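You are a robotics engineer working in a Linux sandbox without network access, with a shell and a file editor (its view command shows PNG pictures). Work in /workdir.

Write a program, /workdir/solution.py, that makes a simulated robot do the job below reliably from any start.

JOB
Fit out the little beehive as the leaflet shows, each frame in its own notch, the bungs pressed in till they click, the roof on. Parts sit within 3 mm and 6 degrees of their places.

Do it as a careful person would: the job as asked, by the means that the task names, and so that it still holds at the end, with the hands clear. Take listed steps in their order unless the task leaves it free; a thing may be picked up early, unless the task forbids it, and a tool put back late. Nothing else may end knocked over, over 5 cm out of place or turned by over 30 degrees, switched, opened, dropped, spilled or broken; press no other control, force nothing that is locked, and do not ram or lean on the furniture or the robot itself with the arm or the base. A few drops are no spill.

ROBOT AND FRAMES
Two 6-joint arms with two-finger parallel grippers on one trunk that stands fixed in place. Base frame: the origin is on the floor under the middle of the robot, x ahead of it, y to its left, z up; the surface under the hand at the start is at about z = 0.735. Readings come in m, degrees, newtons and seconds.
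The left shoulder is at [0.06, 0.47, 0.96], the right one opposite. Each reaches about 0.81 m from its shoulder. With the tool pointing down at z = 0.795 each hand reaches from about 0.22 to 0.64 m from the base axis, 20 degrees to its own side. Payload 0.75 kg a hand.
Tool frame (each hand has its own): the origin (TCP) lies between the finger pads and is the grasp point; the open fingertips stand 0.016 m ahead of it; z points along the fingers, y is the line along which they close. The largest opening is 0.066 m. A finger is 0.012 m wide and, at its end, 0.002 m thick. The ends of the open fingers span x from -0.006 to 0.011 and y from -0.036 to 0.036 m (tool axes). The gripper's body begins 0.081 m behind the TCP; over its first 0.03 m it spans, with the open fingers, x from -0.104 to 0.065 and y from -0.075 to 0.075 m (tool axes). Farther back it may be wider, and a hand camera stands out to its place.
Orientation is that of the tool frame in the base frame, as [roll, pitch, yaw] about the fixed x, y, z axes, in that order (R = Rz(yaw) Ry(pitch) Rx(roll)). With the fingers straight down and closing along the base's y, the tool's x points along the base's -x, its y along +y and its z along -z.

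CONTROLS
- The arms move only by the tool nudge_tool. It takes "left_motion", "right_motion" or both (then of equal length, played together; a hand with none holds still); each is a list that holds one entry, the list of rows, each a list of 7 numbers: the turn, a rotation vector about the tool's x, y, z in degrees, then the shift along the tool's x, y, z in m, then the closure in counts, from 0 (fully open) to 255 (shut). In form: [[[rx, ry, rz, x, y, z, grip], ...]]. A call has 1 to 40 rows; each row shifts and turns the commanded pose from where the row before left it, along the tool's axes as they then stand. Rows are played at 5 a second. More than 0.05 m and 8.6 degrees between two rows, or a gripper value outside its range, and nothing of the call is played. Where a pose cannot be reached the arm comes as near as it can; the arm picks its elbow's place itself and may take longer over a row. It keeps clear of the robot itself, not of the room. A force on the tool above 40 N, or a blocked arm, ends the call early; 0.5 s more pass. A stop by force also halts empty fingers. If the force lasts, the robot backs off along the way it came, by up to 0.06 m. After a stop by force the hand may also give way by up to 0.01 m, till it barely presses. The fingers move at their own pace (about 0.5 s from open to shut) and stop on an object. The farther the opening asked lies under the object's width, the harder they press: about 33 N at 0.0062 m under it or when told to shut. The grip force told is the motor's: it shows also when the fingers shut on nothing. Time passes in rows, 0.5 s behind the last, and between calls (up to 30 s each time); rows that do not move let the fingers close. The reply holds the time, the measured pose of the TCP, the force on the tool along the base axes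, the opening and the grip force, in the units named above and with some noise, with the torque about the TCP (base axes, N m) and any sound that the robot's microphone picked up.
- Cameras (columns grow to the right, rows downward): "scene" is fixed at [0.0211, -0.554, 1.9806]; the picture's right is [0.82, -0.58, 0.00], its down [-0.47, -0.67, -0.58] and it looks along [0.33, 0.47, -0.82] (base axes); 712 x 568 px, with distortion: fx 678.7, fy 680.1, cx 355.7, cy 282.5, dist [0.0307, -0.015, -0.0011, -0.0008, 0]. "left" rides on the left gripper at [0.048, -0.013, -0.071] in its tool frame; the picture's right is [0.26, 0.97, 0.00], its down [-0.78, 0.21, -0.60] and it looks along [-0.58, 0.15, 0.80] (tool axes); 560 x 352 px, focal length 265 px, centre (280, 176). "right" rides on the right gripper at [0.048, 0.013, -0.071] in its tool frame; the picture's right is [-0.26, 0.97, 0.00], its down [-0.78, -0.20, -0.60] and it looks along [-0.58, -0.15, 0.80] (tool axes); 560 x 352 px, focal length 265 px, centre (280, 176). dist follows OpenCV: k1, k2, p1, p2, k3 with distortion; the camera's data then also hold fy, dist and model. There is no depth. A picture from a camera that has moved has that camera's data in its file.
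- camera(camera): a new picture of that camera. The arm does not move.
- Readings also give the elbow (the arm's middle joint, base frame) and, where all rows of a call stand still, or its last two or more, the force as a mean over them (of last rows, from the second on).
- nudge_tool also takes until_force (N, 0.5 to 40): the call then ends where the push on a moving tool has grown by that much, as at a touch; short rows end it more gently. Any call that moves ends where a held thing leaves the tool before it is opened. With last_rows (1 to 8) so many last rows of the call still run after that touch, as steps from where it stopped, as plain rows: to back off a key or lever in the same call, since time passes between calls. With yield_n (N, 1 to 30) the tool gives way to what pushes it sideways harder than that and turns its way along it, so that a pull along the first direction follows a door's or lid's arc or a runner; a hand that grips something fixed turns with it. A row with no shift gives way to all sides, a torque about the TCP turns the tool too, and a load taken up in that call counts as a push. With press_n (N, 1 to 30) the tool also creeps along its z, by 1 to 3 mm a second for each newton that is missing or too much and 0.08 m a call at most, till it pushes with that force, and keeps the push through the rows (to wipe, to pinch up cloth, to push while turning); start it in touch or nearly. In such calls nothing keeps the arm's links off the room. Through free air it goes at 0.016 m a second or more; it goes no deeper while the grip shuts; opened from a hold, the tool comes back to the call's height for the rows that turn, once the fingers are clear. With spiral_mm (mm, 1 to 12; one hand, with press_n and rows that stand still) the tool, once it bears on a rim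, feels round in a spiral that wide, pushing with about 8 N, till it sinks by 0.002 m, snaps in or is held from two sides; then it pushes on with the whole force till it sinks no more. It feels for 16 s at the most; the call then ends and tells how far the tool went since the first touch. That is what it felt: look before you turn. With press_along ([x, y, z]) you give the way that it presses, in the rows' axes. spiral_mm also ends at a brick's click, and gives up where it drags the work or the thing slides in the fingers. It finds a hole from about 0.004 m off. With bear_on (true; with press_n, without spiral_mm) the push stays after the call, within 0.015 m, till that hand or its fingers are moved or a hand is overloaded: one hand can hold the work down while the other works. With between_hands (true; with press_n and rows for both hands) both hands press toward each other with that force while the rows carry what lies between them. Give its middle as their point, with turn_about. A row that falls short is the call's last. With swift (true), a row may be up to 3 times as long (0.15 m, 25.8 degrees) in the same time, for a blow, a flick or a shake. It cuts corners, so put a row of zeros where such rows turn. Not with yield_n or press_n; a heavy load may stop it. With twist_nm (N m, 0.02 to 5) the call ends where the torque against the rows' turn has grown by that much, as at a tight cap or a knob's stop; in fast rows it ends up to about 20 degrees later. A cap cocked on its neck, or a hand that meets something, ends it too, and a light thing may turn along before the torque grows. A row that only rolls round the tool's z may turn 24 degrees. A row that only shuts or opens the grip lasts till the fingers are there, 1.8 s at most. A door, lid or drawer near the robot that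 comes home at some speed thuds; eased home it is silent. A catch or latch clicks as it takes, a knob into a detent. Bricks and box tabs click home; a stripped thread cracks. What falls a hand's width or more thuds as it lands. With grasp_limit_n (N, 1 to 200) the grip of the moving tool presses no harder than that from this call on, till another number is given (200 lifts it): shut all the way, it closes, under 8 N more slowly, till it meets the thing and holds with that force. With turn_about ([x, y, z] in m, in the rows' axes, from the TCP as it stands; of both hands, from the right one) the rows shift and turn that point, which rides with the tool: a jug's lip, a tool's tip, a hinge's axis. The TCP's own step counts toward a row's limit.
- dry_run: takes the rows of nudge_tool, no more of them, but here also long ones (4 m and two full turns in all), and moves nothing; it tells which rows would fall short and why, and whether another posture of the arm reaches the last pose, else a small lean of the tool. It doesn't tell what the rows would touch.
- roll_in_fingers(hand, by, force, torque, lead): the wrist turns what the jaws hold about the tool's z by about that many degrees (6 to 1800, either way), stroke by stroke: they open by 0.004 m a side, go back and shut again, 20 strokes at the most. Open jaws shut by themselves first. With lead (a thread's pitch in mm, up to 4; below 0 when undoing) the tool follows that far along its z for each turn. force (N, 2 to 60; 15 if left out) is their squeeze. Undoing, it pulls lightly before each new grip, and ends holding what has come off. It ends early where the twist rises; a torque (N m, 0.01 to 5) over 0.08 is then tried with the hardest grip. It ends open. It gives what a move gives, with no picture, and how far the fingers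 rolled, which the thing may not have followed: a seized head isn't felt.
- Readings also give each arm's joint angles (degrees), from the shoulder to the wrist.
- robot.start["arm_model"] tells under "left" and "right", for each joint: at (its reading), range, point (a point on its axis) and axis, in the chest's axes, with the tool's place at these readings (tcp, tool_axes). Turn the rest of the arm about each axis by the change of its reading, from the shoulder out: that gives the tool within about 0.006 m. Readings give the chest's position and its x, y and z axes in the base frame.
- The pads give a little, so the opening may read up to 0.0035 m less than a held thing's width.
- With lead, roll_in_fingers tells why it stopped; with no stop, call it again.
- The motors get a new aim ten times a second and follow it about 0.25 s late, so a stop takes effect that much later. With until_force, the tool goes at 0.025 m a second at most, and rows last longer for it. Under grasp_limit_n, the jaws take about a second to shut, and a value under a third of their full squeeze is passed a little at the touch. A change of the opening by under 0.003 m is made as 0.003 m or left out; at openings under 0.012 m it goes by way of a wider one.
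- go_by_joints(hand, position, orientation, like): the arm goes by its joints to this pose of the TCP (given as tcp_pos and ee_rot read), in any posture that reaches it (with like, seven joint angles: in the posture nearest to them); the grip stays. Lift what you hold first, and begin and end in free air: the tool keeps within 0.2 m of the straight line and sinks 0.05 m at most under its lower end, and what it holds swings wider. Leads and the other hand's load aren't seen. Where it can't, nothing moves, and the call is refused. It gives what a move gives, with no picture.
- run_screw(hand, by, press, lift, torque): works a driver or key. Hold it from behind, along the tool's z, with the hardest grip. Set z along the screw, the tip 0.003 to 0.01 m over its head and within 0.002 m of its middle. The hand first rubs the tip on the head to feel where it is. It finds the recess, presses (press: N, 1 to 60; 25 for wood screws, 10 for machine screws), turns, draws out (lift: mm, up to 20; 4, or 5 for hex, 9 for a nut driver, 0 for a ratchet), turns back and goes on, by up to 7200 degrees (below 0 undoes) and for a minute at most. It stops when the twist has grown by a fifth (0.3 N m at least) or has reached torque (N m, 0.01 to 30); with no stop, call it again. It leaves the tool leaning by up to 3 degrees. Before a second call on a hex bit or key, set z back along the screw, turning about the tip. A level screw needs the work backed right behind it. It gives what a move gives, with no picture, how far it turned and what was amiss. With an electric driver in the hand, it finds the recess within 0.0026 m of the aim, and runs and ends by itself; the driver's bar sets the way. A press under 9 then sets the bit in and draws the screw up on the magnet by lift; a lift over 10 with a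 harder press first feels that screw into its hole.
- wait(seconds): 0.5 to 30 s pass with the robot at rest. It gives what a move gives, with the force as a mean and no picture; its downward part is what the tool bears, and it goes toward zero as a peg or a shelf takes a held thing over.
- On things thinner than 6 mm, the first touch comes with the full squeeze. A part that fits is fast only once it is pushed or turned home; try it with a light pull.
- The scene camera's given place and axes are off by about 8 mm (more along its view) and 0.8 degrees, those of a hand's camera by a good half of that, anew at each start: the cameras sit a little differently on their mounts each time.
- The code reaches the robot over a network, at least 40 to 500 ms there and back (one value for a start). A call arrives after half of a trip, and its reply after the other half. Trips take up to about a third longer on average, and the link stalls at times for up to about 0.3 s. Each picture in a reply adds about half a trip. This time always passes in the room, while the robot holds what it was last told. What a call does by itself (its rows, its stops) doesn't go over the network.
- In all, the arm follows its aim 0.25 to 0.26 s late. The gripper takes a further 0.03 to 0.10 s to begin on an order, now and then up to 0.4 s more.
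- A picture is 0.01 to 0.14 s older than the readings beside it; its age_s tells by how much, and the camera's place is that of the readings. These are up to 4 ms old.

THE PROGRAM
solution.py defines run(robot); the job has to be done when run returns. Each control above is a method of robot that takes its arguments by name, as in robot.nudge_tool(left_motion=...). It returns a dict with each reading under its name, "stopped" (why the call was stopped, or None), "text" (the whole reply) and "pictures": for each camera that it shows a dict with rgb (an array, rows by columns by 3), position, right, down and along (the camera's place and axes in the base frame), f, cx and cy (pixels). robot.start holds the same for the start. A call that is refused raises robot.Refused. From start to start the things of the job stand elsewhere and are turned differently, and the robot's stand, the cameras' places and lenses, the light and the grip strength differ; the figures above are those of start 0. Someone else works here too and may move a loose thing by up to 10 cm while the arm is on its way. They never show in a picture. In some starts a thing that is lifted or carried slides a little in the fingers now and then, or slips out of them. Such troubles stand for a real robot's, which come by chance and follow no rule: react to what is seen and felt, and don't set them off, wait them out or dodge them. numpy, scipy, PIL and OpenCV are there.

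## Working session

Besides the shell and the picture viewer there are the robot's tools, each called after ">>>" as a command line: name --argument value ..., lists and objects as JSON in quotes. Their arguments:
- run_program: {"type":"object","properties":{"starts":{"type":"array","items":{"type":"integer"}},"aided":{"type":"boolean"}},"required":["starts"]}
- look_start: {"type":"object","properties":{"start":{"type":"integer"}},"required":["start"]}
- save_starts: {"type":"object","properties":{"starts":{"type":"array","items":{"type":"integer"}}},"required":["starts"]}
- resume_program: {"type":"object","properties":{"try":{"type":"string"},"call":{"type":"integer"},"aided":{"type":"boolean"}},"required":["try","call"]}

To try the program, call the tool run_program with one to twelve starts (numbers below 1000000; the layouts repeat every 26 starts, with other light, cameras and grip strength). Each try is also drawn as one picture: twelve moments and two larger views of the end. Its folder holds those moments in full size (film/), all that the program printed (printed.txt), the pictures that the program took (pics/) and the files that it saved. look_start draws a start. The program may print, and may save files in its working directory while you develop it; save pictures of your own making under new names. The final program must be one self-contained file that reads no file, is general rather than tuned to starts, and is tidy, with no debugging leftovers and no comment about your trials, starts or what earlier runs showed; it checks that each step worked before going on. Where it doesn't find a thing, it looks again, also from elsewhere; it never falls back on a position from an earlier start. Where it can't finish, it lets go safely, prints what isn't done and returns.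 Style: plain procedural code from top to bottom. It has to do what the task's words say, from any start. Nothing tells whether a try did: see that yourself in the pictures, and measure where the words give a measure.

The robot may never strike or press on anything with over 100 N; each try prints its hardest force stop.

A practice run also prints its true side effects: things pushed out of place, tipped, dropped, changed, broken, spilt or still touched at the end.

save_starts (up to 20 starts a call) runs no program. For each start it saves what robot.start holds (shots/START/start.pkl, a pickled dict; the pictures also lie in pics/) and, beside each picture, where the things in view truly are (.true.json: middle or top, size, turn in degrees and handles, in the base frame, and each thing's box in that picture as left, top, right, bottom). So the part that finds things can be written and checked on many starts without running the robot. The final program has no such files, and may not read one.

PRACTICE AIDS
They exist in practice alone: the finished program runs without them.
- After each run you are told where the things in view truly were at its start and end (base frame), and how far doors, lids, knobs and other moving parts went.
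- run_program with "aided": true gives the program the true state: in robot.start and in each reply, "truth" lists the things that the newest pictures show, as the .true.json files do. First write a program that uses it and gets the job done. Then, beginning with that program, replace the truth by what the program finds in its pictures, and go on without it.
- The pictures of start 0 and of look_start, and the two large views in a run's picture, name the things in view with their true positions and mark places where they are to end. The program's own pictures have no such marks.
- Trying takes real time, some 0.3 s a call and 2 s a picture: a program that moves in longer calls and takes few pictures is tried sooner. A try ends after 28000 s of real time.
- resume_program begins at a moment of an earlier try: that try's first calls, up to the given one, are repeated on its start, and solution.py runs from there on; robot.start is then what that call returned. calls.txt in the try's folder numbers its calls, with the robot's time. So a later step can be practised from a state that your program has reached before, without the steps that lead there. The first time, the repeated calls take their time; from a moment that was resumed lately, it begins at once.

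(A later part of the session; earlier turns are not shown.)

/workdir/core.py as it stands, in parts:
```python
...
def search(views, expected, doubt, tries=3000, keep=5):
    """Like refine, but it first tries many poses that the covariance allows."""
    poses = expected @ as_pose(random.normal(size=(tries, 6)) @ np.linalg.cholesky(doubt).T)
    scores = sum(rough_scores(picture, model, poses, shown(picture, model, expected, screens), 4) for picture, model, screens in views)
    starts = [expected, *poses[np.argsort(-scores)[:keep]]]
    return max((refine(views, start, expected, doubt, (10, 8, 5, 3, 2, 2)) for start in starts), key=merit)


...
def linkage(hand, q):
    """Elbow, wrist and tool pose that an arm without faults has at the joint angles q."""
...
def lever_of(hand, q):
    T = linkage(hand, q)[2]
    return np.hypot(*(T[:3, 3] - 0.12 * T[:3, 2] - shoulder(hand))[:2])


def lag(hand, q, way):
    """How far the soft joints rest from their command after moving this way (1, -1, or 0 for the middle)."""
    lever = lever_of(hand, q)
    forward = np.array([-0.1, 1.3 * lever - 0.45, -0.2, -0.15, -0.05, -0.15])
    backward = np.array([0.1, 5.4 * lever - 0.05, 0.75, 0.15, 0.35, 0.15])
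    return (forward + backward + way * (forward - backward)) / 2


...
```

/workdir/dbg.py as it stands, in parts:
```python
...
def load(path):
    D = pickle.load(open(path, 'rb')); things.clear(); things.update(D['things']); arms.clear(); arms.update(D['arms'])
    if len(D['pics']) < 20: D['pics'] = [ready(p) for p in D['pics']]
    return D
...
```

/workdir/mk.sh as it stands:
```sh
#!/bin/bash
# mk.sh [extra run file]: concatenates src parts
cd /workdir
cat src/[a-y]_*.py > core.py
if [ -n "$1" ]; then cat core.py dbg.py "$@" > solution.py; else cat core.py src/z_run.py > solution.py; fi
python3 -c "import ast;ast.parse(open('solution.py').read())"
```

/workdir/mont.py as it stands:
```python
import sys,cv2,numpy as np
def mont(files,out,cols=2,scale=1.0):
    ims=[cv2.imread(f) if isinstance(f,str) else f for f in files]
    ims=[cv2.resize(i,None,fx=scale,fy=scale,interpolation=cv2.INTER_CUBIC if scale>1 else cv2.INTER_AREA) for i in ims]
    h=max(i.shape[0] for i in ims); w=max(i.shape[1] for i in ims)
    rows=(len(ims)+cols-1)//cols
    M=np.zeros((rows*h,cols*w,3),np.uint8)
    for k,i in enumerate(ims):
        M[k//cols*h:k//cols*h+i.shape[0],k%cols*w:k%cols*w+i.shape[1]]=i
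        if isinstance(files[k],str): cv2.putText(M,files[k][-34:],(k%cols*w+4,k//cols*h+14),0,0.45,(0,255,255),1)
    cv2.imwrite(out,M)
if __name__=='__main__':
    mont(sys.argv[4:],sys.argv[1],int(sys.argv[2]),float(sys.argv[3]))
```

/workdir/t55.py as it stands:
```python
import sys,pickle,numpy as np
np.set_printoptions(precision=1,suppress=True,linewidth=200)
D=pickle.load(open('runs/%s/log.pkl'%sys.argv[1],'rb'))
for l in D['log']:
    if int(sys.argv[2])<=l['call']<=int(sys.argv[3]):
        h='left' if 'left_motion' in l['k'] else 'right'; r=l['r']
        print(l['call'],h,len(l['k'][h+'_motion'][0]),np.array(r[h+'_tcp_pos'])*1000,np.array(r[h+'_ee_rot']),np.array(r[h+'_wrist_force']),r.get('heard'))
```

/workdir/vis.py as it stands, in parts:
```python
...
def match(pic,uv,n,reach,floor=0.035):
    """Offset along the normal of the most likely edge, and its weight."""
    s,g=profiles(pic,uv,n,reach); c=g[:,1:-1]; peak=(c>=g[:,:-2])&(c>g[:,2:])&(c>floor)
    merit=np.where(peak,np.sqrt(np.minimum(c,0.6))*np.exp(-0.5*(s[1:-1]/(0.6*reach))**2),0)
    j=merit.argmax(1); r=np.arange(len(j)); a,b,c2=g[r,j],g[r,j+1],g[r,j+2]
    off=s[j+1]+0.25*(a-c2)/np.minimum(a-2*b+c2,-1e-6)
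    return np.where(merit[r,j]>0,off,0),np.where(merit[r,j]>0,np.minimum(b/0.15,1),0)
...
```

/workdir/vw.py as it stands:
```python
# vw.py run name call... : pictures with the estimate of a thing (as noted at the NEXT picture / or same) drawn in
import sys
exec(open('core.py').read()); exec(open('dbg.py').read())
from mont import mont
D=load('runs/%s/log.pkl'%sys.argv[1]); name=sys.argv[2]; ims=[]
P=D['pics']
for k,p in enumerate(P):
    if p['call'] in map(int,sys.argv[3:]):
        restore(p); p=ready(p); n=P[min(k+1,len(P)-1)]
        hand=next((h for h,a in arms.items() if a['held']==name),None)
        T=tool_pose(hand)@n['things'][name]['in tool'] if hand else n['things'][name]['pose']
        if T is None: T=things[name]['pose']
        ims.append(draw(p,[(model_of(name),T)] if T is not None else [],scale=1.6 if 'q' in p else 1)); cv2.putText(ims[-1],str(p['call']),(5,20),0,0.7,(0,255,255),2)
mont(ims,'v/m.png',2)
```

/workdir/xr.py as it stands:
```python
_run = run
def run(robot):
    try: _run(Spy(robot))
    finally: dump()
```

```bash
cd /workdir && cat > t56.py <<'E'
# lag (q-command) per call
import sys,pickle,numpy as np
exec(open('core.py').read())
np.set_printoptions(precision=2,suppress=True,linewidth=220)
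D=pickle.load(open('runs/%s/log.pkl'%sys.argv[1],'rb'))
L=D['log']
for l,n in zip(L,L[1:]):
    if int(sys.argv[2])<=l['call']<=int(sys.argv[3]):
        h='left' if 'left_motion' in l['k'] else 'right'; r=l['r']
        q0,c0=l['before'][h]; q1,c1=n['before'][h]
        print(l['call'],h[0],len(l['k'][h+'_motion'][0]),'z %.1f'%(r[h+'_tcp_pos'][2]*1000),'dq',(q1-q0)[[1,2,4]],'dc',(c1-c0)[[1,2,4]],'lag',(q1-c1)[[1,2,4]],'model',lag(h,q1,1)[1].round(2),lag(h,q1,-1)[1].round(2),'F',np.array(r[h+'_wrist_force']),'lev %.2f'%lever_of(h,q1))
E
./mk.sh xr.py; python3 t56.py 037_start14 808 862
```

```text
809 r 17 z 842.0 dq [ 29.09 -19.24  28.73] dc [ 31.55 -20.27  29.34] lag [ 0.24  0.78 -0.24] model 0.29 3.01 F [-14.6   0.5   2.8] lev 0.57
811 r 8 z 812.9 dq [ 4.02 -1.5  -1.91] dc [ 3.9  -0.44 -2.6 ] lag [ 0.36 -0.28  0.44] model 0.29 3.03 F [ 1.8 -0.3  2.3] lev 0.57
812 r 1 z 808.0 dq [ 0.47  0.03 -0.16] dc [ 0.33  0.05 -0.37] lag [ 0.5  -0.3   0.66] model 0.29 3.02 F [-2.9 -1.9  3.6] lev 0.57
813 r 1 z 803.7 dq [ 0.07  0.5  -0.96] dc [ 0.3   0.05 -0.53] lag [0.27 0.16 0.22] model 0.29 3.02 F [ 3.4 -0.1  2.4] lev 0.57
814 r 1 z 801.1 dq [ 0.28 -0.02 -0.03] dc [ 0.22  0.03 -0.27] lag [0.33 0.11 0.47] model 0.29 3.02 F [-5.8 -0.8  2.8] lev 0.57
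815 r 1 z 798.9 dq [ 0.27 -0.1  -0.01] dc [ 0.14  0.02 -0.32] lag [ 0.47 -0.02  0.78] model 0.29 3.02 F [-14.   -1.1   4.8] lev 0.57
816 r 1 z 798.4 dq [-0.01  0.02 -0.4 ] dc [0. 0. 0.] lag [0.46 0.01 0.39] model 0.29 3.02 F [-0.8 -2.7  4.1] lev 0.57
817 r 5 z 811.1 dq [-2.06  1.24  0.3 ] dc [-5.07  1.17  1.12] lag [ 3.47  0.08 -0.44] model 0.29 3.01 F [15.8  1.2 -9.8] lev 0.57
819 r 24 z 954.8 dq [ -3.2  -21.98 -14.39] dc [ -0.26 -22.4  -15.28] lag [0.53 0.51 0.45] model 0.37 3.35 F [-10.5  -6.7  -1.5] lev 0.63
820 l 39 z 1008.2 dq [ 32.95  -7.93 -64.88] dc [ 34.1   -8.67 -65.38] lag [0.1  0.65 0.34] model 0.12 2.32 F [-3.5  5.9  1.7] lev 0.44
823 r 5 z 944.5 dq [-0.06  2.5  -0.9 ] dc [-0.02  3.07 -0.84] lag [ 0.5  -0.05  0.32] model 0.37 3.34 F [-11.   -8.8  -2.2] lev 0.63
824 r 6 z 956.0 dq [-0.15 -1.71  0.59] dc [-0.12 -1.37  0.47] lag [ 0.47 -0.39  0.44] model 0.37 3.34 F [-4.4 -3.1 -2.5] lev 0.63
825 r 1 z 955.7 dq [ 0.05 -0.01 -0.41] dc [ 0.27  0.15 -0.11] lag [ 0.25 -0.56  0.14] model 0.37 3.35 F [4.1 2.  0.9] lev 0.63
826 r 1 z 949.0 dq [ 0.06  0.91 -0.08] dc [0.11 0.41 0.06] lag [ 0.21 -0.06 -0.01] model 0.37 3.34 F [ 6.4  2.5 -0.3] lev 0.63
827 r 1 z 948.3 dq [-0.02  0.17 -0.06] dc [ 0.28  0.04 -0.19] lag [-0.09  0.08  0.12] model 0.37 3.34 F [-12.   -8.4  -1.6] lev 0.63
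828 r 1 z 947.3 dq [ 0.15 -0.06 -0.04] dc [ 0.27  0.03 -0.22] lag [-0.2  -0.02  0.31] model 0.37 3.34 F [-5.  -4.1 -0.4] lev 0.63
829 r 1 z 943.3 dq [ 0.36  0.01 -0.27] dc [ 0.22  0.04 -0.15] lag [-0.06 -0.05  0.19] model 0.37 3.35 F [-5.7 -3.7 -0.8] lev 0.63
830 r 1 z 943.1 dq [ 0.04  0.09 -0.22] dc [ 0.09  0.12 -0.04] lag [-0.11 -0.09  0.02] model 0.37 3.35 F [3.5 1.5 0.9] lev 0.63
831 r 1 z 940.9 dq [-0.01  0.38 -0.03] dc [0.02 0.21 0.08] lag [-0.14  0.08 -0.1 ] model 0.37 3.35 F [-8.  -5.6 -1.6] lev 0.63
832 r 1 z 939.7 dq [ 0.15 -0.08  0.03] dc [ 0.11  0.12 -0.06] lag [-0.1  -0.12 -0.  ] model 0.37 3.35 F [-2.3 -2.3 -0.1] lev 0.63
833 r 1 z 934.6 dq [ 0.36  0.1  -0.09] dc [ 0.14  0.13 -0.08] lag [ 0.12 -0.15 -0.01] model 0.37 3.35 F [-16.4 -10.5  -2. ] lev 0.63
836 r 1 z 935.1 dq [ 0.07 -0.08 -0.05] dc [ 0.36  0.05 -0.28] lag [-0.18 -0.28  0.22] model 0.37 3.35 F [-2.8 -2.7  0.4] lev 0.63
837 r 1 z 933.2 dq [ 0.3  -0.08 -0.2 ] dc [ 0.34  0.05 -0.16] lag [-0.22 -0.41  0.18] model 0.37 3.35 F [1.7 0.  0.5] lev 0.63
838 r 1 z 927.6 dq [ 0.05  0.88 -0.26] dc [ 0.23  0.21 -0.05] lag [-0.39  0.26 -0.03] model 0.37 3.35 F [-1.  -2.  -0.2] lev 0.63
839 r 1 z 925.0 dq [ 0.24  0.01 -0.22] dc [ 0.33  0.05 -0.27] lag [-0.48  0.23  0.02] model 0.37 3.35 F [3.  2.  0.1] lev 0.63
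840 r 1 z 921.1 dq [ 0.37 -0.01 -0.07] dc [ 0.25  0.04 -0.12] lag [-0.36  0.18  0.07] model 0.37 3.35 F [1.2 2.1 0.2] lev 0.63
841 r 1 z 919.3 dq [ 0.09  0.2  -0.1 ] dc [ 0.16  0.03 -0.1 ] lag [-0.43  0.35  0.06] model 0.37 3.35 F [2.4 1.7 0.3] lev 0.63
842 r 1 z 914.6 dq [ 0.35  0.08 -0.06] dc [ 0.13  0.02 -0.12] lag [-0.21  0.42  0.11] model 0.37 3.35 F [-12.1  -7.3  -0.6] lev 0.63
843 r 1 z 913.9 dq [ 0.15  0.08 -0.63] dc [ 0.17  0.02 -0.24] lag [-0.24  0.47 -0.27] model 0.37 3.35 F [-3.7 -3.2  3. ] lev 0.63
846 r 5 z 915.5 dq [-0.07 -0.37  0.37] dc [-4.51 -1.53  0.9 ] lag [ 4.21  1.63 -0.81] model 0.37 3.35 F [  9.5   7.5 -11.5] lev 0.63
847 r 8 z 917.6 dq [-0.31 -0.14  1.17] dc [2.01 1.27 0.19] lag [1.89 0.22 0.17] model 0.37 3.35 F [-13.8  -8.1  -1.8] lev 0.63
849 r 4 z 915.9 dq [-3.3   6.11 -0.62] dc [-3.24  6.05 -0.6 ] lag [1.83 0.27 0.15] model 0.36 3.3 F [-11.2  -4.7  -2.8] lev 0.62
850 r 4 z 916.9 dq [-0.91  1.04  0.61] dc [-5.01  1.62  1.5 ] lag [ 5.92 -0.31 -0.74] model 0.35 3.28 F [30.6 23.  -9.9] lev 0.62
851 r 4 z 914.8 dq [ 0.05  0.08 -0.  ] dc [-0.37 -0.01  0.93] lag [ 6.34 -0.21 -1.67] model 0.35 3.28 F [9.6 9.1 0.5] lev 0.62
852 r 4 z 914.8 dq [ 0.12 -0.45  0.32] dc [0.09 0.01 0.04] lag [ 6.37 -0.68 -1.39] model 0.35 3.28 F [-3.1  2.1 -1.7] lev 0.62
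853 l 39 z 1075.9 dq [-33.57   7.3   65.51] dc [-34.61   8.19  65.89] lag [ 1.17 -0.28 -0.02] model -0.15 1.2 F [3.9 6.1 2.5] lev 0.23
854 r 9 z 919.8 dq [ 5.3  -9.64  0.82] dc [ 10.52 -11.06  -0.31] lag [ 1.14  0.58 -0.07] model 0.37 3.36 F [-19.7 -16.6   8. ] lev 0.63
855 l 40 z 1021.0 dq [ 34.66  -2.67 -21.42] dc [ 36.09  -3.29 -21.9 ] lag [-0.31  0.36  0.47] model 0.06 2.08 F [-6.8  3.7  0.2] lev 0.39
856 l 19 z 939.6 dq [17.67  1.09 -6.69] dc [17.39  1.51 -6.02] lag [-0.04 -0.06 -0.2 ] model 0.12 2.31 F [ 0.5 -0.8  3.5] lev 0.44
859 r 10 z 918.9 dq [-0.94  1.39  0.73] dc [-0.67  2.14  0.41] lag [ 0.96 -0.14  0.21] model 0.37 3.35 F [-8.3 -4.6 -2. ] lev 0.63
860 r 9 z 918.6 dq [-0.14  0.34  0.14] dc [-1.04 -0.08  0.2 ] lag [1.85 0.27 0.15] model 0.37 3.34 F [-12.9  -7.5  -1.6] lev 0.63
862 r 4 z 920.1 dq [-4.99  9.04 -1.23] dc [-8.72  9.   -0.84] lag [ 5.58  0.31 -0.24] model 0.35 3.27 F [31.1 22.1 -9. ] lev 0.61
```

```bash
cd /workdir && cat > t57.py <<'E'
# lag after lifts and hovers by held kind
import sys,pickle,glob,os,re,numpy as np,collections
exec(open('core.py').read())
np.set_printoptions(precision=2,suppress=True,linewidth=220)
S=collections.defaultdict(list)
for d in sorted(glob.glob('runs/037*')+glob.glob('runs/034*')):
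    if not os.path.exists(d+'/log.pkl'): continue
    D=pickle.load(open(d+'/log.pkl','rb')); L=D['log']; del D
    N=open(d+'/notes.txt').read().split('\n')
    by={l['call']:k for k,l in enumerate(L)}
    for a,b in zip(N,N[1:]):
        m=re.match(r'\[(\d+) .*closed',a); n=re.search(r'held (\w+)',b)
        if m and n:
            k=by[int(m.group(1))+1]; l=L[k]; h='left' if 'left_motion' in l['k'] else 'right'
            q0,c0=l['before'][h]; q1,c1=L[k+1]['before'][h]
            rows=np.array(l['k'][h+'_motion'][0])
            z0=linkage(h,q0)[2][2,3]; z1=linkage(h,q1)[2][2,3]
            way=np.sign(q1-q0)
            S[n.group(1)].append(np.r_[lever_of(h,q1),(z1-z0)*1000,(q1-q0)[[1,2]],(q1-c1-lag(h,q1,way))[[1,2,4]],l['r'][h+'_wrist_force'][2]])
for k,v in S.items():
    v=np.array(v); print(k,len(v),'mean',v.mean(0),'sd',v.std(0))
print(np.array(S['roof']));print(np.array(S['crown']))
E
python3 t57.py
```

```text
entrance 14 mean [ 0.45 20.31 -2.61 -0.16  0.02 -0.14 -0.02 -5.57] sd [0.07 1.37 0.78 0.62 0.22 0.32 0.28 0.98]
landing 15 mean [ 0.39 19.37 -3.06  0.01  0.15 -0.03 -0.08 -5.95] sd [0.1  1.05 1.04 0.37 0.15 0.34 0.26 1.18]
frame 71 mean [ 0.52 20.9  -2.05 -0.84  0.05 -0.12 -0.02 -5.8 ] sd [0.05 8.88 0.44 1.31 0.19 0.34 0.28 0.74]
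queen 12 mean [ 0.44 19.94 -2.2  -1.07  0.21 -0.4   0.04 -5.98] sd [0.06 1.47 0.48 0.6  0.23 0.42 0.28 0.87]
feeder 15 mean [ 0.41 40.54 -4.05 -2.97  0.02  0.   -0.14 -6.06] sd [ 0.08 35.14  3.65  3.66  0.32  0.39  0.26  0.69]
crown 16 mean [ 0.44 17.42 -2.42  0.26  0.31  0.09 -0.07 -7.23] sd [0.08 1.41 0.69 0.44 0.22 0.5  0.18 0.75]
first 17 mean [ 0.45 19.36 -2.72  0.48  0.01  0.12 -0.06 -5.71] sd [0.06 1.   0.27 0.26 0.24 0.21 0.25 0.6 ]
second 13 mean [ 0.41 19.09 -2.81  0.37  0.1  -0.03 -0.04 -5.98] sd [0.06 1.   0.34 0.22 0.19 0.39 0.2  0.64]
roof 21 mean [ 0.56 16.64 -1.66 -0.46  0.38  0.19 -0.17 -8.23] sd [0.05 6.62 0.64 1.55 0.21 0.44 0.28 1.1 ]
thing 3 mean [ 0.48 21.74 -2.68 -0.   -1.18 -0.17  0.21 -0.03] sd [0.06 1.82 0.36 1.07 0.12 0.44 0.01 0.47]
[[  0.59  18.02  -1.91   0.03  -0.1    1.33  -0.22  -6.6 ]
 [  0.46  16.5   -1.86  -0.11   0.38  -0.02  -0.47  -7.9 ]
 [  0.56  37.38  -1.65  -4.28   0.07   0.34   0.05  -7.7 ]
 [  0.54  14.85  -1.79   0.25   0.53  -0.09   0.14  -8.4 ]
 [  0.6   35.16  -1.61  -4.08   0.45  -0.25  -0.02  -7.  ]
 [  0.6   11.92  -0.34  -1.92   0.8   -0.23   0.07  -7.9 ]
 [  0.6   13.64  -0.82  -1.37   0.31   0.36  -0.65  -6.7 ]
 [  0.53  12.23  -2.34   0.9    0.44   0.15  -0.59 -10.9 ]
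 [  0.56  14.91  -1.88   0.61   0.52  -0.05   0.31  -8.3 ]
 [  0.6   15.93  -1.02  -1.37   0.27   0.03  -0.06  -7.7 ]
 [  0.56  14.24  -2.45   1.71   0.08   0.72  -0.27  -8.8 ]
 [  0.55  14.    -1.57   0.04   0.5    1.05  -0.09  -7.9 ]
 [  0.57  12.69  -2.06   1.24   0.46   0.28  -0.39  -9.8 ]
 [  0.56  14.27  -1.62   0.21   0.54   0.05   0.16  -7.8 ]
 [  0.57  13.62  -2.16   1.23   0.49  -0.06  -0.23 -10.  ]
 [  0.59  15.67  -0.74  -1.73   0.16   0.42  -0.41  -7.3 ]
 [  0.56  18.02  -1.73  -0.36   0.26  -0.28  -0.22  -7.3 ]
 [  0.59  17.15  -1.19  -1.09   0.32  -0.18   0.32  -7.8 ]
 [  0.36  13.92  -3.2    0.39   0.69  -0.25  -0.54  -9.8 ]
 [  0.57  14.15  -1.93   0.64   0.46  -0.08  -0.18  -8.3 ]
 [  0.6   11.21  -0.93  -0.68   0.32   0.8   -0.37  -8.9 ]]
[[ 0.4  18.38 -2.26 -0.44  0.36 -0.35  0.01 -6.6 ]
 [ 0.34 17.89 -3.43  0.53  0.21  0.03  0.04 -7.8 ]
 [ 0.48 16.31 -1.66 -0.36  0.49 -0.07 -0.03 -6.6 ]
 [ 0.53 17.11 -1.77  0.02  0.42 -0.21  0.18 -6.7 ]
 [ 0.44 17.57 -2.5   0.94  0.18  0.38 -0.18 -7.3 ]
 [ 0.34 17.72 -3.69  0.73  0.24  0.14  0.   -8.3 ]
 [ 0.49 18.31 -2.1   0.05  0.07  1.06 -0.5  -6.3 ]
 [ 0.55 14.91 -1.49 -0.    0.59 -1.06  0.08 -7.1 ]
 [ 0.44 16.15 -1.93  0.1   0.45  0.06 -0.35 -7.2 ]
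 [ 0.47 17.42 -1.86 -0.13  0.4  -0.08  0.06 -7.5 ]
 [ 0.56 16.42 -2.06  0.97  0.09  0.65 -0.29 -6.9 ]
 [ 0.33 18.76 -3.46  0.4   0.22 -0.03 -0.08 -7.4 ]
 [ 0.45 18.44 -2.16 -0.12  0.21 -0.07 -0.17 -7.1 ]
 [ 0.56 20.79 -2.11  0.09 -0.1   0.97  0.07 -6.1 ]
 [ 0.38 17.34 -2.88  0.79  0.3   0.25 -0.06 -7.6 ]
 [ 0.32 15.13 -3.37  0.54  0.88 -0.24  0.09 -9.2 ]]
```

```bash
cd /workdir && sed -n '/PLAN entrance/,/PLAN landing/p' runs/037_start8/notes.txt | cut -c1-300; python3 t55.py 037_start8 85 125 | cut -c1-120
```

```text
[57 246s] PLAN entrance block right 6.345 (1, 0) [ 484.  -450.2  757.3 -179.8   24.4  -89.2] True
[59 251s] before entrance block score 0.63 n 173 strain 0.1 at [ 483.5 -410.3  741.     1.    88.9  -88.3] [ 0.6 -0.   0.   0.  -0.5 -0.2] opening 0.048
   lower -0.4 0.8 -13.3 r0.3 o0 f2 | 0.2 -0.2 -9.6 r0.3 o0 f3 | 0.5 0.4 -5.0 r0.3 o0 f3 | 0.7 -0.2 -2.4 r0.3 o0 f3 | -0.3 -0.4 -1.0 r0.4 o1 f4 | -0.0 -0.4 1.2 r0.4 o0 f3 (6)
[66 260s] closed 0.0248 0.026
[68 262s] held entrance block 1 score 0.71 n 83 [-0.7  0.1 -0.3  0.  -0.3 -0.2] width 24.8 
[70 276s] watch 120 [452.4 265.5 912.9 100.2   5.4  11.4]
[74 289s] base score 0.66 n 932 strain 0.3 [ 0.1  0.2 -0.5  0.1  0.   0.1]
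[74 289s] base score 0.65 n 514 strain 0.3 [ 0.2  0.  -0.3 -0.  -0.  -0.1]
[74 289s] held entrance block 2 score 0.77 n 137 [ 0.2  0.1 -0.3  0.  -0.1 -0.1] width 24.8 
   lower 2.6 -0.6 -31.1 r0.4 o0 f3 | 0.8 1.1 -26.5 r0.4 o0 f2 | 1.0 0.4 -21.7 r0.9 o0 f2 | -0.1 -1.1 -20.9 r1.3 o2 f4 | -0.4 -1.3 -20.5 r1.3 o3 f4 | -0.3 -1.2 -20.4 r1.3 o5 f7 (6)
[82 297s] base score 0.66 n 926 strain 0.3 [ 0.1  0.2 -0.5  0.1  0.   0.1]
[82 297s] base score 0.62 n 397 strain 0.3 [ 0.4 -0.  -0.2 -0.  -0.  -0.1]
[82 297s] held entrance block 2 score 0.79 n 123 [ 0.  -0.1  0.1  0.  -0.4 -0.1] width 24.8 
[82 297s] gate 0.018 end -0.002 heights 18.3 18.8 [-0.   1.8 18.6  0.4  0.4  1.4]
   lower 1.4 -0.6 -32.1 r0.1 o0 f3 | 2.0 -0.5 -27.4 r0.3 o0 f2 | -0.4 -0.3 -18.6 r0.9 o4 f5 | 0.2 -0.2 -14.5 r1.0 o2 f2 | 0.2 0.8 -9.8 r1.1 o0 f3 | 0.1 1.0 -7.0 r1.1 o0 f4 | -0.0 -0.1 -5.0 r1.4 o1 f2 | -0.2 -0.2 -4.8 r1.5 o4 f6 (12)
[97 312s] base score 0.65 n 909 strain 0.3 [ 0.2  0.4 -0.6  0.1  0.   0.1]
[97 312s] base score 0.66 n 231 strain 0.3 [ 0.2  0.  -0.1  0.  -0.  -0.2]
[97 312s] held entrance block 2 score 0.76 n 98 [-0.  -0.   0.   0.1  0.3 -0.1] width 24.8 
[97 312s] gate 0.018 end -0.002 heights 2.3 2.6 [ 0.5  0.7  2.4  0.4 -0.1  1.6]
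[97 312s] seated entrance block drop 0 attempt 1
[103 340s] hive 2 score 0.77 n 1262 [ 0.6 -0.4  0.2 -0.  -0.1  0. ]
[103 340s] confirm entrance block score 0.79 n 65 strain 0.2 at [493.9  46.7 766.2   0.2  -1.1  -0.5]
[103 340s] MISS entrance block [-1.04 -0.21  0.42] 1.142
[103 340s] MISS entrance block [-1.04 -0.21  0.42] 1.142
[103 340s] CHECKPOINT
[105 347s] confirm landing board score 0.77 n 164 strain 0.9 at [ 361.  -343.7  741.3   -4.9   -5.5   38.8]
[105 347s] PLAN landing board right 7.898 (1, 0) [ 340.5 -357.5  763.   174.4  -30.4   41.2] True
85 right 1 [467.2   4.9 825.3] [-177.6  -62.3   -4.1] [0.8 3.  2.2] None
86 right 1 [468.2   4.  820.4] [-177.4  -62.1   -3.9] [0.4 2.8 1.8] None
87 right 1 [468.8   3.2 816.8] [-177.7  -62.    -3.6] [-1.8 -1.4  3.3] None
88 right 1 [469.5   4.2 816.9] [-177.   -62.3   -4. ] [-3.   0.6  3.9] None
89 right 1 [469.6   4.2 816.8] [-177.1  -62.4   -3.9] [-4.8 -2.   5.6] None
90 right 1 [469.6   4.1 816.5] [-177.1  -62.6   -3.8] [-2.6  1.7  5.1] None
91 right 1 [469.1   3.8 812.6] [-176.7  -62.4   -4.1] [0.2 2.3 1.5] None
92 right 1 [469.2   3.  807.9] [-177.4  -62.3   -3.4] [-2.3 -2.6  3.4] None
93 right 1 [469.2   2.8 805.1] [-177.5  -62.4   -3.3] [-3.4 -5.8  4. ] None
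94 right 1 [469.4   3.6 803.1] [-176.8  -62.4   -3.7] [0.3 2.4 2.5] None
95 right 1 [469.5   3.6 802.9] [-176.8  -62.5   -3.6] [-5.1 -1.9  6.3] None
98 right 1 [469.2   2.9 799. ] [-177.3  -62.4   -3.2] [-2.1 -5.5  4.6] None
99 right 8 [447.    2.1 839.1] [-177.7  -62.4   -2.9] [ 5.4 11.8 -5.6] None
100 left 40 [ 180.3  675.9 1072.4] [ 179.9    2.9 -120.2] [3.8 6.2 2.7] None
101 right 40 [462.  -45.2 932.7] [ 172.5   19.4 -168.5] [-1.6 -0.6 -6.2] None
102 right 21 [ 474.8  -28.1 1022.8] [160.6 -36.  113.6] [ 1.2  1.3 -4.4] None
104 right 25 [ 374.3 -470.7  936.1] [-161.7  -23.9   36.4] [ 9.  -2.3 -0.4] None
106 right 17 [ 319.5 -407.7  815.1] [174.7 -30.   38.1] [ 2.8 -0.6  0.4] None
108 right 10 [ 331.9 -402.   777.3] [174.3 -30.4  38.7] [ 2.8 -0.2  2.9] None
109 right 1 [ 331.2 -402.9  773.1] [174.3 -30.1  38.6] [1.8 1.9 4.1] None
110 right 1 [ 331.7 -403.3  769.4] [174.5 -30.8  38.5] [2.8 1.2 4.5] None
111 right 1 [ 332.4 -403.1  766.7] [174.7 -31.3  37.9] [3.9 0.9 4.1] None
112 right 1 [ 331.8 -403.2  764.9] [174.7 -31.2  37.9] [2.7 1.1 4.4] None
113 right 1 [ 331.3 -403.6  762.8] [174.8 -31.1  37.7] [ 2.3 -0.3  3.9] None
114 right 1 [ 331.  -403.3  762.4] [174.8 -31.1  38. ] [-0.8  0.5  2.8] None
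115 right 5 [ 330.9 -403.9  781.1] [175.2 -30.9  37.4] [ 5.6  0.9 -8.8] None
117 right 40 [ 426.5 -126.7  926.9] [ 139.3   29.7 -162.2] [-8.3 -5.6 -0.1] None
118 right 33 [425.5  12.8 806.7] [-177.4  -22.8   -2.2] [ -7.2 -13.9   0.8] None
119 left 40 [493.5 225.6 937.2] [174.2  29.4  75.3] [-9.8  3.4 -0.8] None
120 left 7 [473.9 158.  914.5] [169.   30.3  59.6] [-9.9  5.2  0.4] None
123 right 5 [425.3  28.3 806.2] [-177.2  -21.6   -4.3] [1.4 4.3 3.1] None
124 right 1 [425.2  28.8 801.9] [-177.1  -21.5   -4.3] [1.5 3.6 2.8] None
125 right 1 [425.2  28.7 797.4] [-177.2  -21.5   -4.2] [3.1 3.3 3.1] None
```

```bash
cd /workdir && awk -F'[][ ]' '/^\[/{c=$2} c>=505 && c<=660' runs/037_start8/notes.txt | cut -c1-280
```

```text
[526 1046s] base score 0.71 n 620 strain 2.7 [ 1.   2.2 -0.6  0.1 -0.   0.3]
[526 1046s] base score 0.52 n 179 strain 1.3 [ 0.5  1.4  0.1  0.1 -0.1  0.1]
[526 1046s] held queen excluder 2 score 0.62 n 112 [ 0.2 -0.3 -0.2 -0.2  0.7  0.1] width 8.8 
[526 1046s] gate 0.0168 end -0.002 heights -0.2 0.2 [ 0.4  0.1  0.  -0.5 -0.2 -0.1]
[526 1046s] seated queen excluder drop 0 attempt 0
[527 1049s] STOP stopped in row 1 (right hand): the force on the tool passed its limit at 40 N (the readings are from after the stop); the commanded pose is now the measured one []
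[531 1063s] hive 2 score 0.77 n 755 [ 0.7  1.6  0.5  0.1 -0.   0.1]
[531 1063s] confirm queen excluder score 0.88 n 225 strain 0.1 at [565.7 -12.3 767.8  -0.5  -0.2  -3.5]
[531 1063s] MISS queen excluder [-0.06 -0.21  0.1 ] 0.6076
[531 1063s] MISS queen excluder [-0.06 -0.21  0.1 ] 0.6076
[531 1063s] CHECKPOINT
[533 1068s] confirm feeder score 0.95 n 280 strain 0.3 at [ 465.7 -202.3  745.     0.2   -0.4   -0.5]
[533 1068s] PLAN feeder right 4.886 (1, 0) [ 455.5 -202.5  833.  -179.7  -35.4   -0.6] True
[535 1074s] before feeder score 0.90 n 346 strain 0.0 at [ 465.5 -202.4  745.1    0.3   -0.4   -0.5] [-0.2 -0.1  0.1  0.1  0.1 -0. ] opening 0.036
   lower -1.0 1.1 -13.9 r0.5 o0 f2 | 1.0 0.6 -9.5 r0.4 o0 f3 | 0.9 -1.4 -5.7 r0.7 o0 f3 | 0.1 -0.8 -2.6 r0.7 o0 f4 | -0.3 -0.4 -1.0 r0.8 o0 f4 | 0.5 1.2 1.8 r1.1 o0 f3 (6)
[542 1083s] closed 0.0129 0.014
[544 1085s] held feeder 1 score 0.67 n 228 [ 0.7  0.  -0.3 -0.6  1.6  0.1] width 12.9 
[545 1092s] watch 120 [ 504.   196.8 1008.8 -136.6   20.3 -177.2]
[548 1102s] base score 0.71 n 814 strain 2.0 [ 0.7  1.9 -0.5  0.1 -0.   0.3]
[548 1102s] base score 0.85 n 413 strain 1.5 [ 0.7  1.4 -0.1  0.1 -0.1  0.2]
[548 1102s] held feeder 2 score 0.66 n 502 [ 0.8  0.1 -0.2 -0.  -0.8 -0.3] width 12.9 
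   lower 1.2 0.2 -19.4 r0.3 o0 f4 | 0.8 -0.4 -15.0 r0.4 o0 f3 | 0.5 -1.6 -11.4 r0.5 o0 f3 | 0.2 -1.5 -9.2 r0.6 o1 f3 | 0.2 -0.7 -6.8 r0.4 o1 f3 | 0.5 0.3 -3.3 r0.5 o0 f4 | 0.4 0.0 -2.0 r0.5 o1 f3 | 0.4 0.7 1.4 r0.6 o0 f0 (8)
[558 1112s] base score 0.71 n 794 strain 2.0 [ 0.7  2.  -0.5  0.1 -0.   0.3]
[558 1112s] base score 0.82 n 337 strain 1.7 [ 0.5  1.4 -0.2  0.1 -0.1  0.1]
[558 1112s] held feeder 2 score 0.70 n 487 [-0.3 -0.1  0.4 -0.1  0.1 -0.1] width 12.9 
[558 1112s] gate 0.0901 end 0.0821 heights 77.5 78.8 [-0.5 -0.7 78.1 -0.3  0.6  0. ]
   lower 0.4 0.6 -13.0 r0.7 o0 f0 | 0.5 1.5 -10.7 r0.9 o1 f-0 | -0.2 1.7 -7.4 r1.0 o0 f-0 | -0.9 2.5 -5.1 r1.2 o0 f0 | -0.5 1.2 -3.7 r1.1 o0 f0 | -1.8 -2.0 -3.3 r0.4 o2 f2 | -1.0 -1.5 -0.2 r0.6 o1 f2 (7)
[566 1119s] base score 0.72 n 791 strain 2.1 [ 0.7  2.  -0.5  0.1 -0.   0.3]
[566 1119s] base score 0.74 n 351 strain 0.7 [ 0.2  1.   0.4  0.1 -0.   0.2]
[566 1119s] held feeder 2 score 0.71 n 469 [ 0.2  0.1 -0.8  0.1 -0.   0.1] width 12.9 
[566 1119s] gate 0.0731 end 0.0651 heights 65.3 66.1 [ 0.8  2.4 65.7 -0.3  0.3 -0.1]
   lower -1.4 -2.5 -67.7 r0.4 o0 f2 | 0.8 -0.5 -62.5 r1.2 o0 f1 | -0.5 -0.2 -14.1 r0.8 o6 f4 | -0.2 0.2 -10.2 r0.8 o5 f2 | -0.2 0.4 -7.2 r0.8 o5 f3 | 1.0 0.4 -3.2 r1.2 o4 f3 | 0.2 -0.1 -3.2 r1.0 o7 f4 | -0.6 -0.5 -2.7 r0.8 o10 f6 (22)
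[589 1141s] base score 0.70 n 812 strain 2.1 [ 0.7  1.9 -0.6  0.1 -0.   0.3]
[589 1141s] base score 0.36 n 137 strain 0.4 [ 0.1  0.8  0.1  0.1 -0.   0. ]
[589 1141s] hive 2 score 0.73 n 128 [ 0.5  1.8  0.   0.  -0.   0.1]
[589 1141s] base score 0.36 n 137 strain 0.4 [ 0.1  0.8  0.1  0.1 -0.   0. ]
[589 1141s] hive 2 score 0.74 n 128 [ 0.5  1.8  0.   0.  -0.   0.1]
[589 1141s] TROUBLE the hive is not where it was
[596 1159s] watch 120 [ 602.3  184.7  996.7 -169.7  -59.3 -130.8]
[599 1170s] base score 0.71 n 653 strain 3.0 [ 0.5  2.3 -0.5  0.2 -0.   0.2]
[599 1170s] base score 0.85 n 412 strain 1.4 [ 0.8  1.4  0.   0.1 -0.1  0.2]
[599 1170s] held feeder 2 score 0.66 n 481 [ 0.3  0.   0.3 -0.   0.5 -0.1] width 12.9 
   lower 0.5 -0.3 -21.0 r0.2 o0 f3 | 0.1 -1.4 -16.4 r0.2 o0 f4 | 1.6 0.4 -6.7 r0.7 o1 f-0 | 0.9 -0.3 -5.6 r0.6 o2 f-0 | 1.0 -0.0 -2.2 r0.9 o0 f-1 | 0.1 -1.0 -1.6 r0.7 o2 f1 | -2.5 -2.2 -1.7 r0.2 o4 f3 | -1.0 -0.6 4.2 r0.5 o1 f3 (9)
[610 1181s] base score 0.73 n 638 strain 2.8 [ 0.5  2.2 -0.5  0.2 -0.   0.2]
[610 1181s] base score 0.84 n 330 strain 1.7 [ 0.8  1.3 -0.1  0.1 -0.1  0.1]
[610 1181s] held feeder 2 score 0.67 n 476 [-0.1 -0.2  0.7 -0.1 -0.5 -0.2] width 12.9 
[610 1181s] gate 0.0901 end 0.0821 heights 75.4 77.6 [ 0.2  0.5 76.5 -0.3  1.   0.1]
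   lower -0.4 -0.5 -11.4 r1.1 o0 f3 | 0.5 1.1 -7.1 r1.3 o0 f-1 | -0.4 1.0 -7.1 r1.1 o3 f0 | -0.7 1.4 -5.5 r1.2 o3 f0 | -0.8 -0.2 -4.6 r1.0 o4 f1 | -1.7 -1.4 -5.0 r0.7 o6 f3 | -0.7 -1.9 -3.3 r0.7 o5 f2 | 0.5 0.1 -0.2 r1.2 o4 f-1 (9)
[620 1190s] base score 0.73 n 633 strain 2.8 [ 0.5  2.2 -0.5  0.2 -0.   0.2]
[620 1190s] base score 0.83 n 303 strain 1.8 [ 0.6  1.7  0.1  0.1 -0.1  0.2]
[620 1190s] held feeder 2 score 0.69 n 467 [ 0.1  0.  -0.2  0.   0.1 -0. ] width 12.9 
[620 1190s] gate 0.0731 end 0.0651 heights 64.3 66.1 [-0.4 -0.2 65.2 -0.6  0.8 -0.3]
   lower -0.6 -0.4 -67.2 r1.1 o0 f-1 | -0.5 0.4 -64.9 r1.2 o2 f4 | -0.3 0.5 -10.0 r1.0 o3 f2 | -0.8 0.1 -7.8 r0.9 o4 f2 | -0.4 0.8 -4.9 r0.9 o4 f3 | -0.5 0.4 -2.7 r0.8 o5 f3 | -0.9 0.0 -2.3 r0.7 o7 f6 | -1.0 -0.1 -1.8 r0.5 o10 f7 (23)
[644 1212s] base score 0.70 n 656 strain 3.0 [ 0.7  2.2 -0.7  0.2 -0.   0.2]
[644 1212s] base score 0.36 n 145 strain 0.3 [ 0.2  0.7  0.1  0.1 -0.   0.1]
[644 1212s] hive 2 score 0.74 n 127 [ 0.7  1.8  0.1  0.  -0.   0.2]
[644 1212s] base score 0.36 n 145 strain 0.3 [ 0.2  0.7  0.1  0.1 -0.   0.1]
[644 1212s] hive 2 score 0.74 n 127 [ 0.7  1.8  0.1  0.  -0.   0.2]
[644 1212s] TROUBLE the hive is not where it was
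[651 1230s] watch 112 [ 649.2  146.  1024.3  170.5  -54.9 -124. ]
[655 1242s] base score 0.73 n 657 strain 1.7 [ 0.6  1.9 -0.1  0.2 -0.1  0. ]
[655 1242s] base score 0.84 n 396 strain 1.5 [ 0.5  1.6  0.1  0.1 -0.1  0.2]
[655 1242s] held feeder 2 score 0.67 n 525 [ 0.2 -0.1  0.2 -0.1  0.1 -0.2] width 12.9 
   lower 1.3 0.5 -19.5 r0.2 o0 f4 | 0.6 -0.4 -15.2 r0.4 o0 f3 | 0.2 -1.1 -11.9 r0.4 o1 f3 | 0.6 -0.7 -8.7 r0.6 o1 f4 | -0.5 -0.6 -7.0 r0.5 o1 f3 | 0.6 0.7 -2.4 r0.9 o0 f2 | -0.0 0.0 -2.5 r0.6 o2 f4 | -0.0 -0.0 0.3 r0.5 o2 f4 (8)
```

```bash
cd /workdir && python3 t55.py 037_start8 522 530 | cut -c1-140; grep -n "^\[1[12][0-9] " runs/037_start8/notes.txt | cut -c1-200; python3 vw.py 037_start8 feeder 533 535 547 548 588 589
```

```text
522 right 1 [543.4 -45.8 855. ] [-178.7  -36.    -4.1] [-11.1 -11.7   3.9] None
523 right 1 [543.2 -46.  854.4] [-178.7  -36.    -4.1] [-7.7 -9.   4.6] None
524 right 1 [543.3 -45.9 854.3] [-178.6  -36.    -4.1] [-9.7 -9.9  7.7] None
527 right 1 [543.5 -46.8 851.8] [-179.2  -36.    -3.8] [-2.9 -4.9 -0.6] None
528 right 9 [528.5 -45.2 899. ] [-179.   -35.9   -3.6] [10.5 13.5 -1.7] None
529 left 37 [ 177.6  678.5 1074. ] [-179.6    3.1 -119.9] [3.9 6.2 3.4] None
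530 right 10 [ 560.1 -124.1 1016.3] [-157.1  -12.6   -8.2] [-1.5  0.1 -5.2] None
47:[114 361s] closed 0.035 0.036
48:[116 362s] held landing board 1 score 0.72 n 166 [ 0.4  0.2  0.7 -0.2 -0.7 -0.2] width 35.0 
49:[118 380s] watch 101 [503.  261.3 940.1 111.6  -2.3 -16.5]
50:[122 393s] base score 0.27 n 786 strain 1.3 [-1.2 -0.9  0.6 -0.1  0.  -0.3]
51:[122 393s] hive 2 score 0.31 n 865 [ 2.5  5.  -1.1  0.2 -0.1 -1.5]
52:[122 393s] hive 50 score 0.73 n 858 [ 2.7  8.  -0.4  0.   0.1 -3.4]
53:[122 393s] HIVE MOVED [ 2.9  7.8  0.   0.   0.  -3.4]
54:[122 393s] base score 0.74 n 834 strain 0.2 [-0.3  0.1 -0.4  0.   0.1 -0. ]
55:[122 393s] base score 0.66 n 97 strain 0.3 [ 0.6  0.   0.2  0.  -0.1 -0.1]
56:[122 393s] held landing board 1 score 0.86 n 100 [ 1.2 -0.3  1.4 -0.5  1.1  0.5] width 35.0 
```

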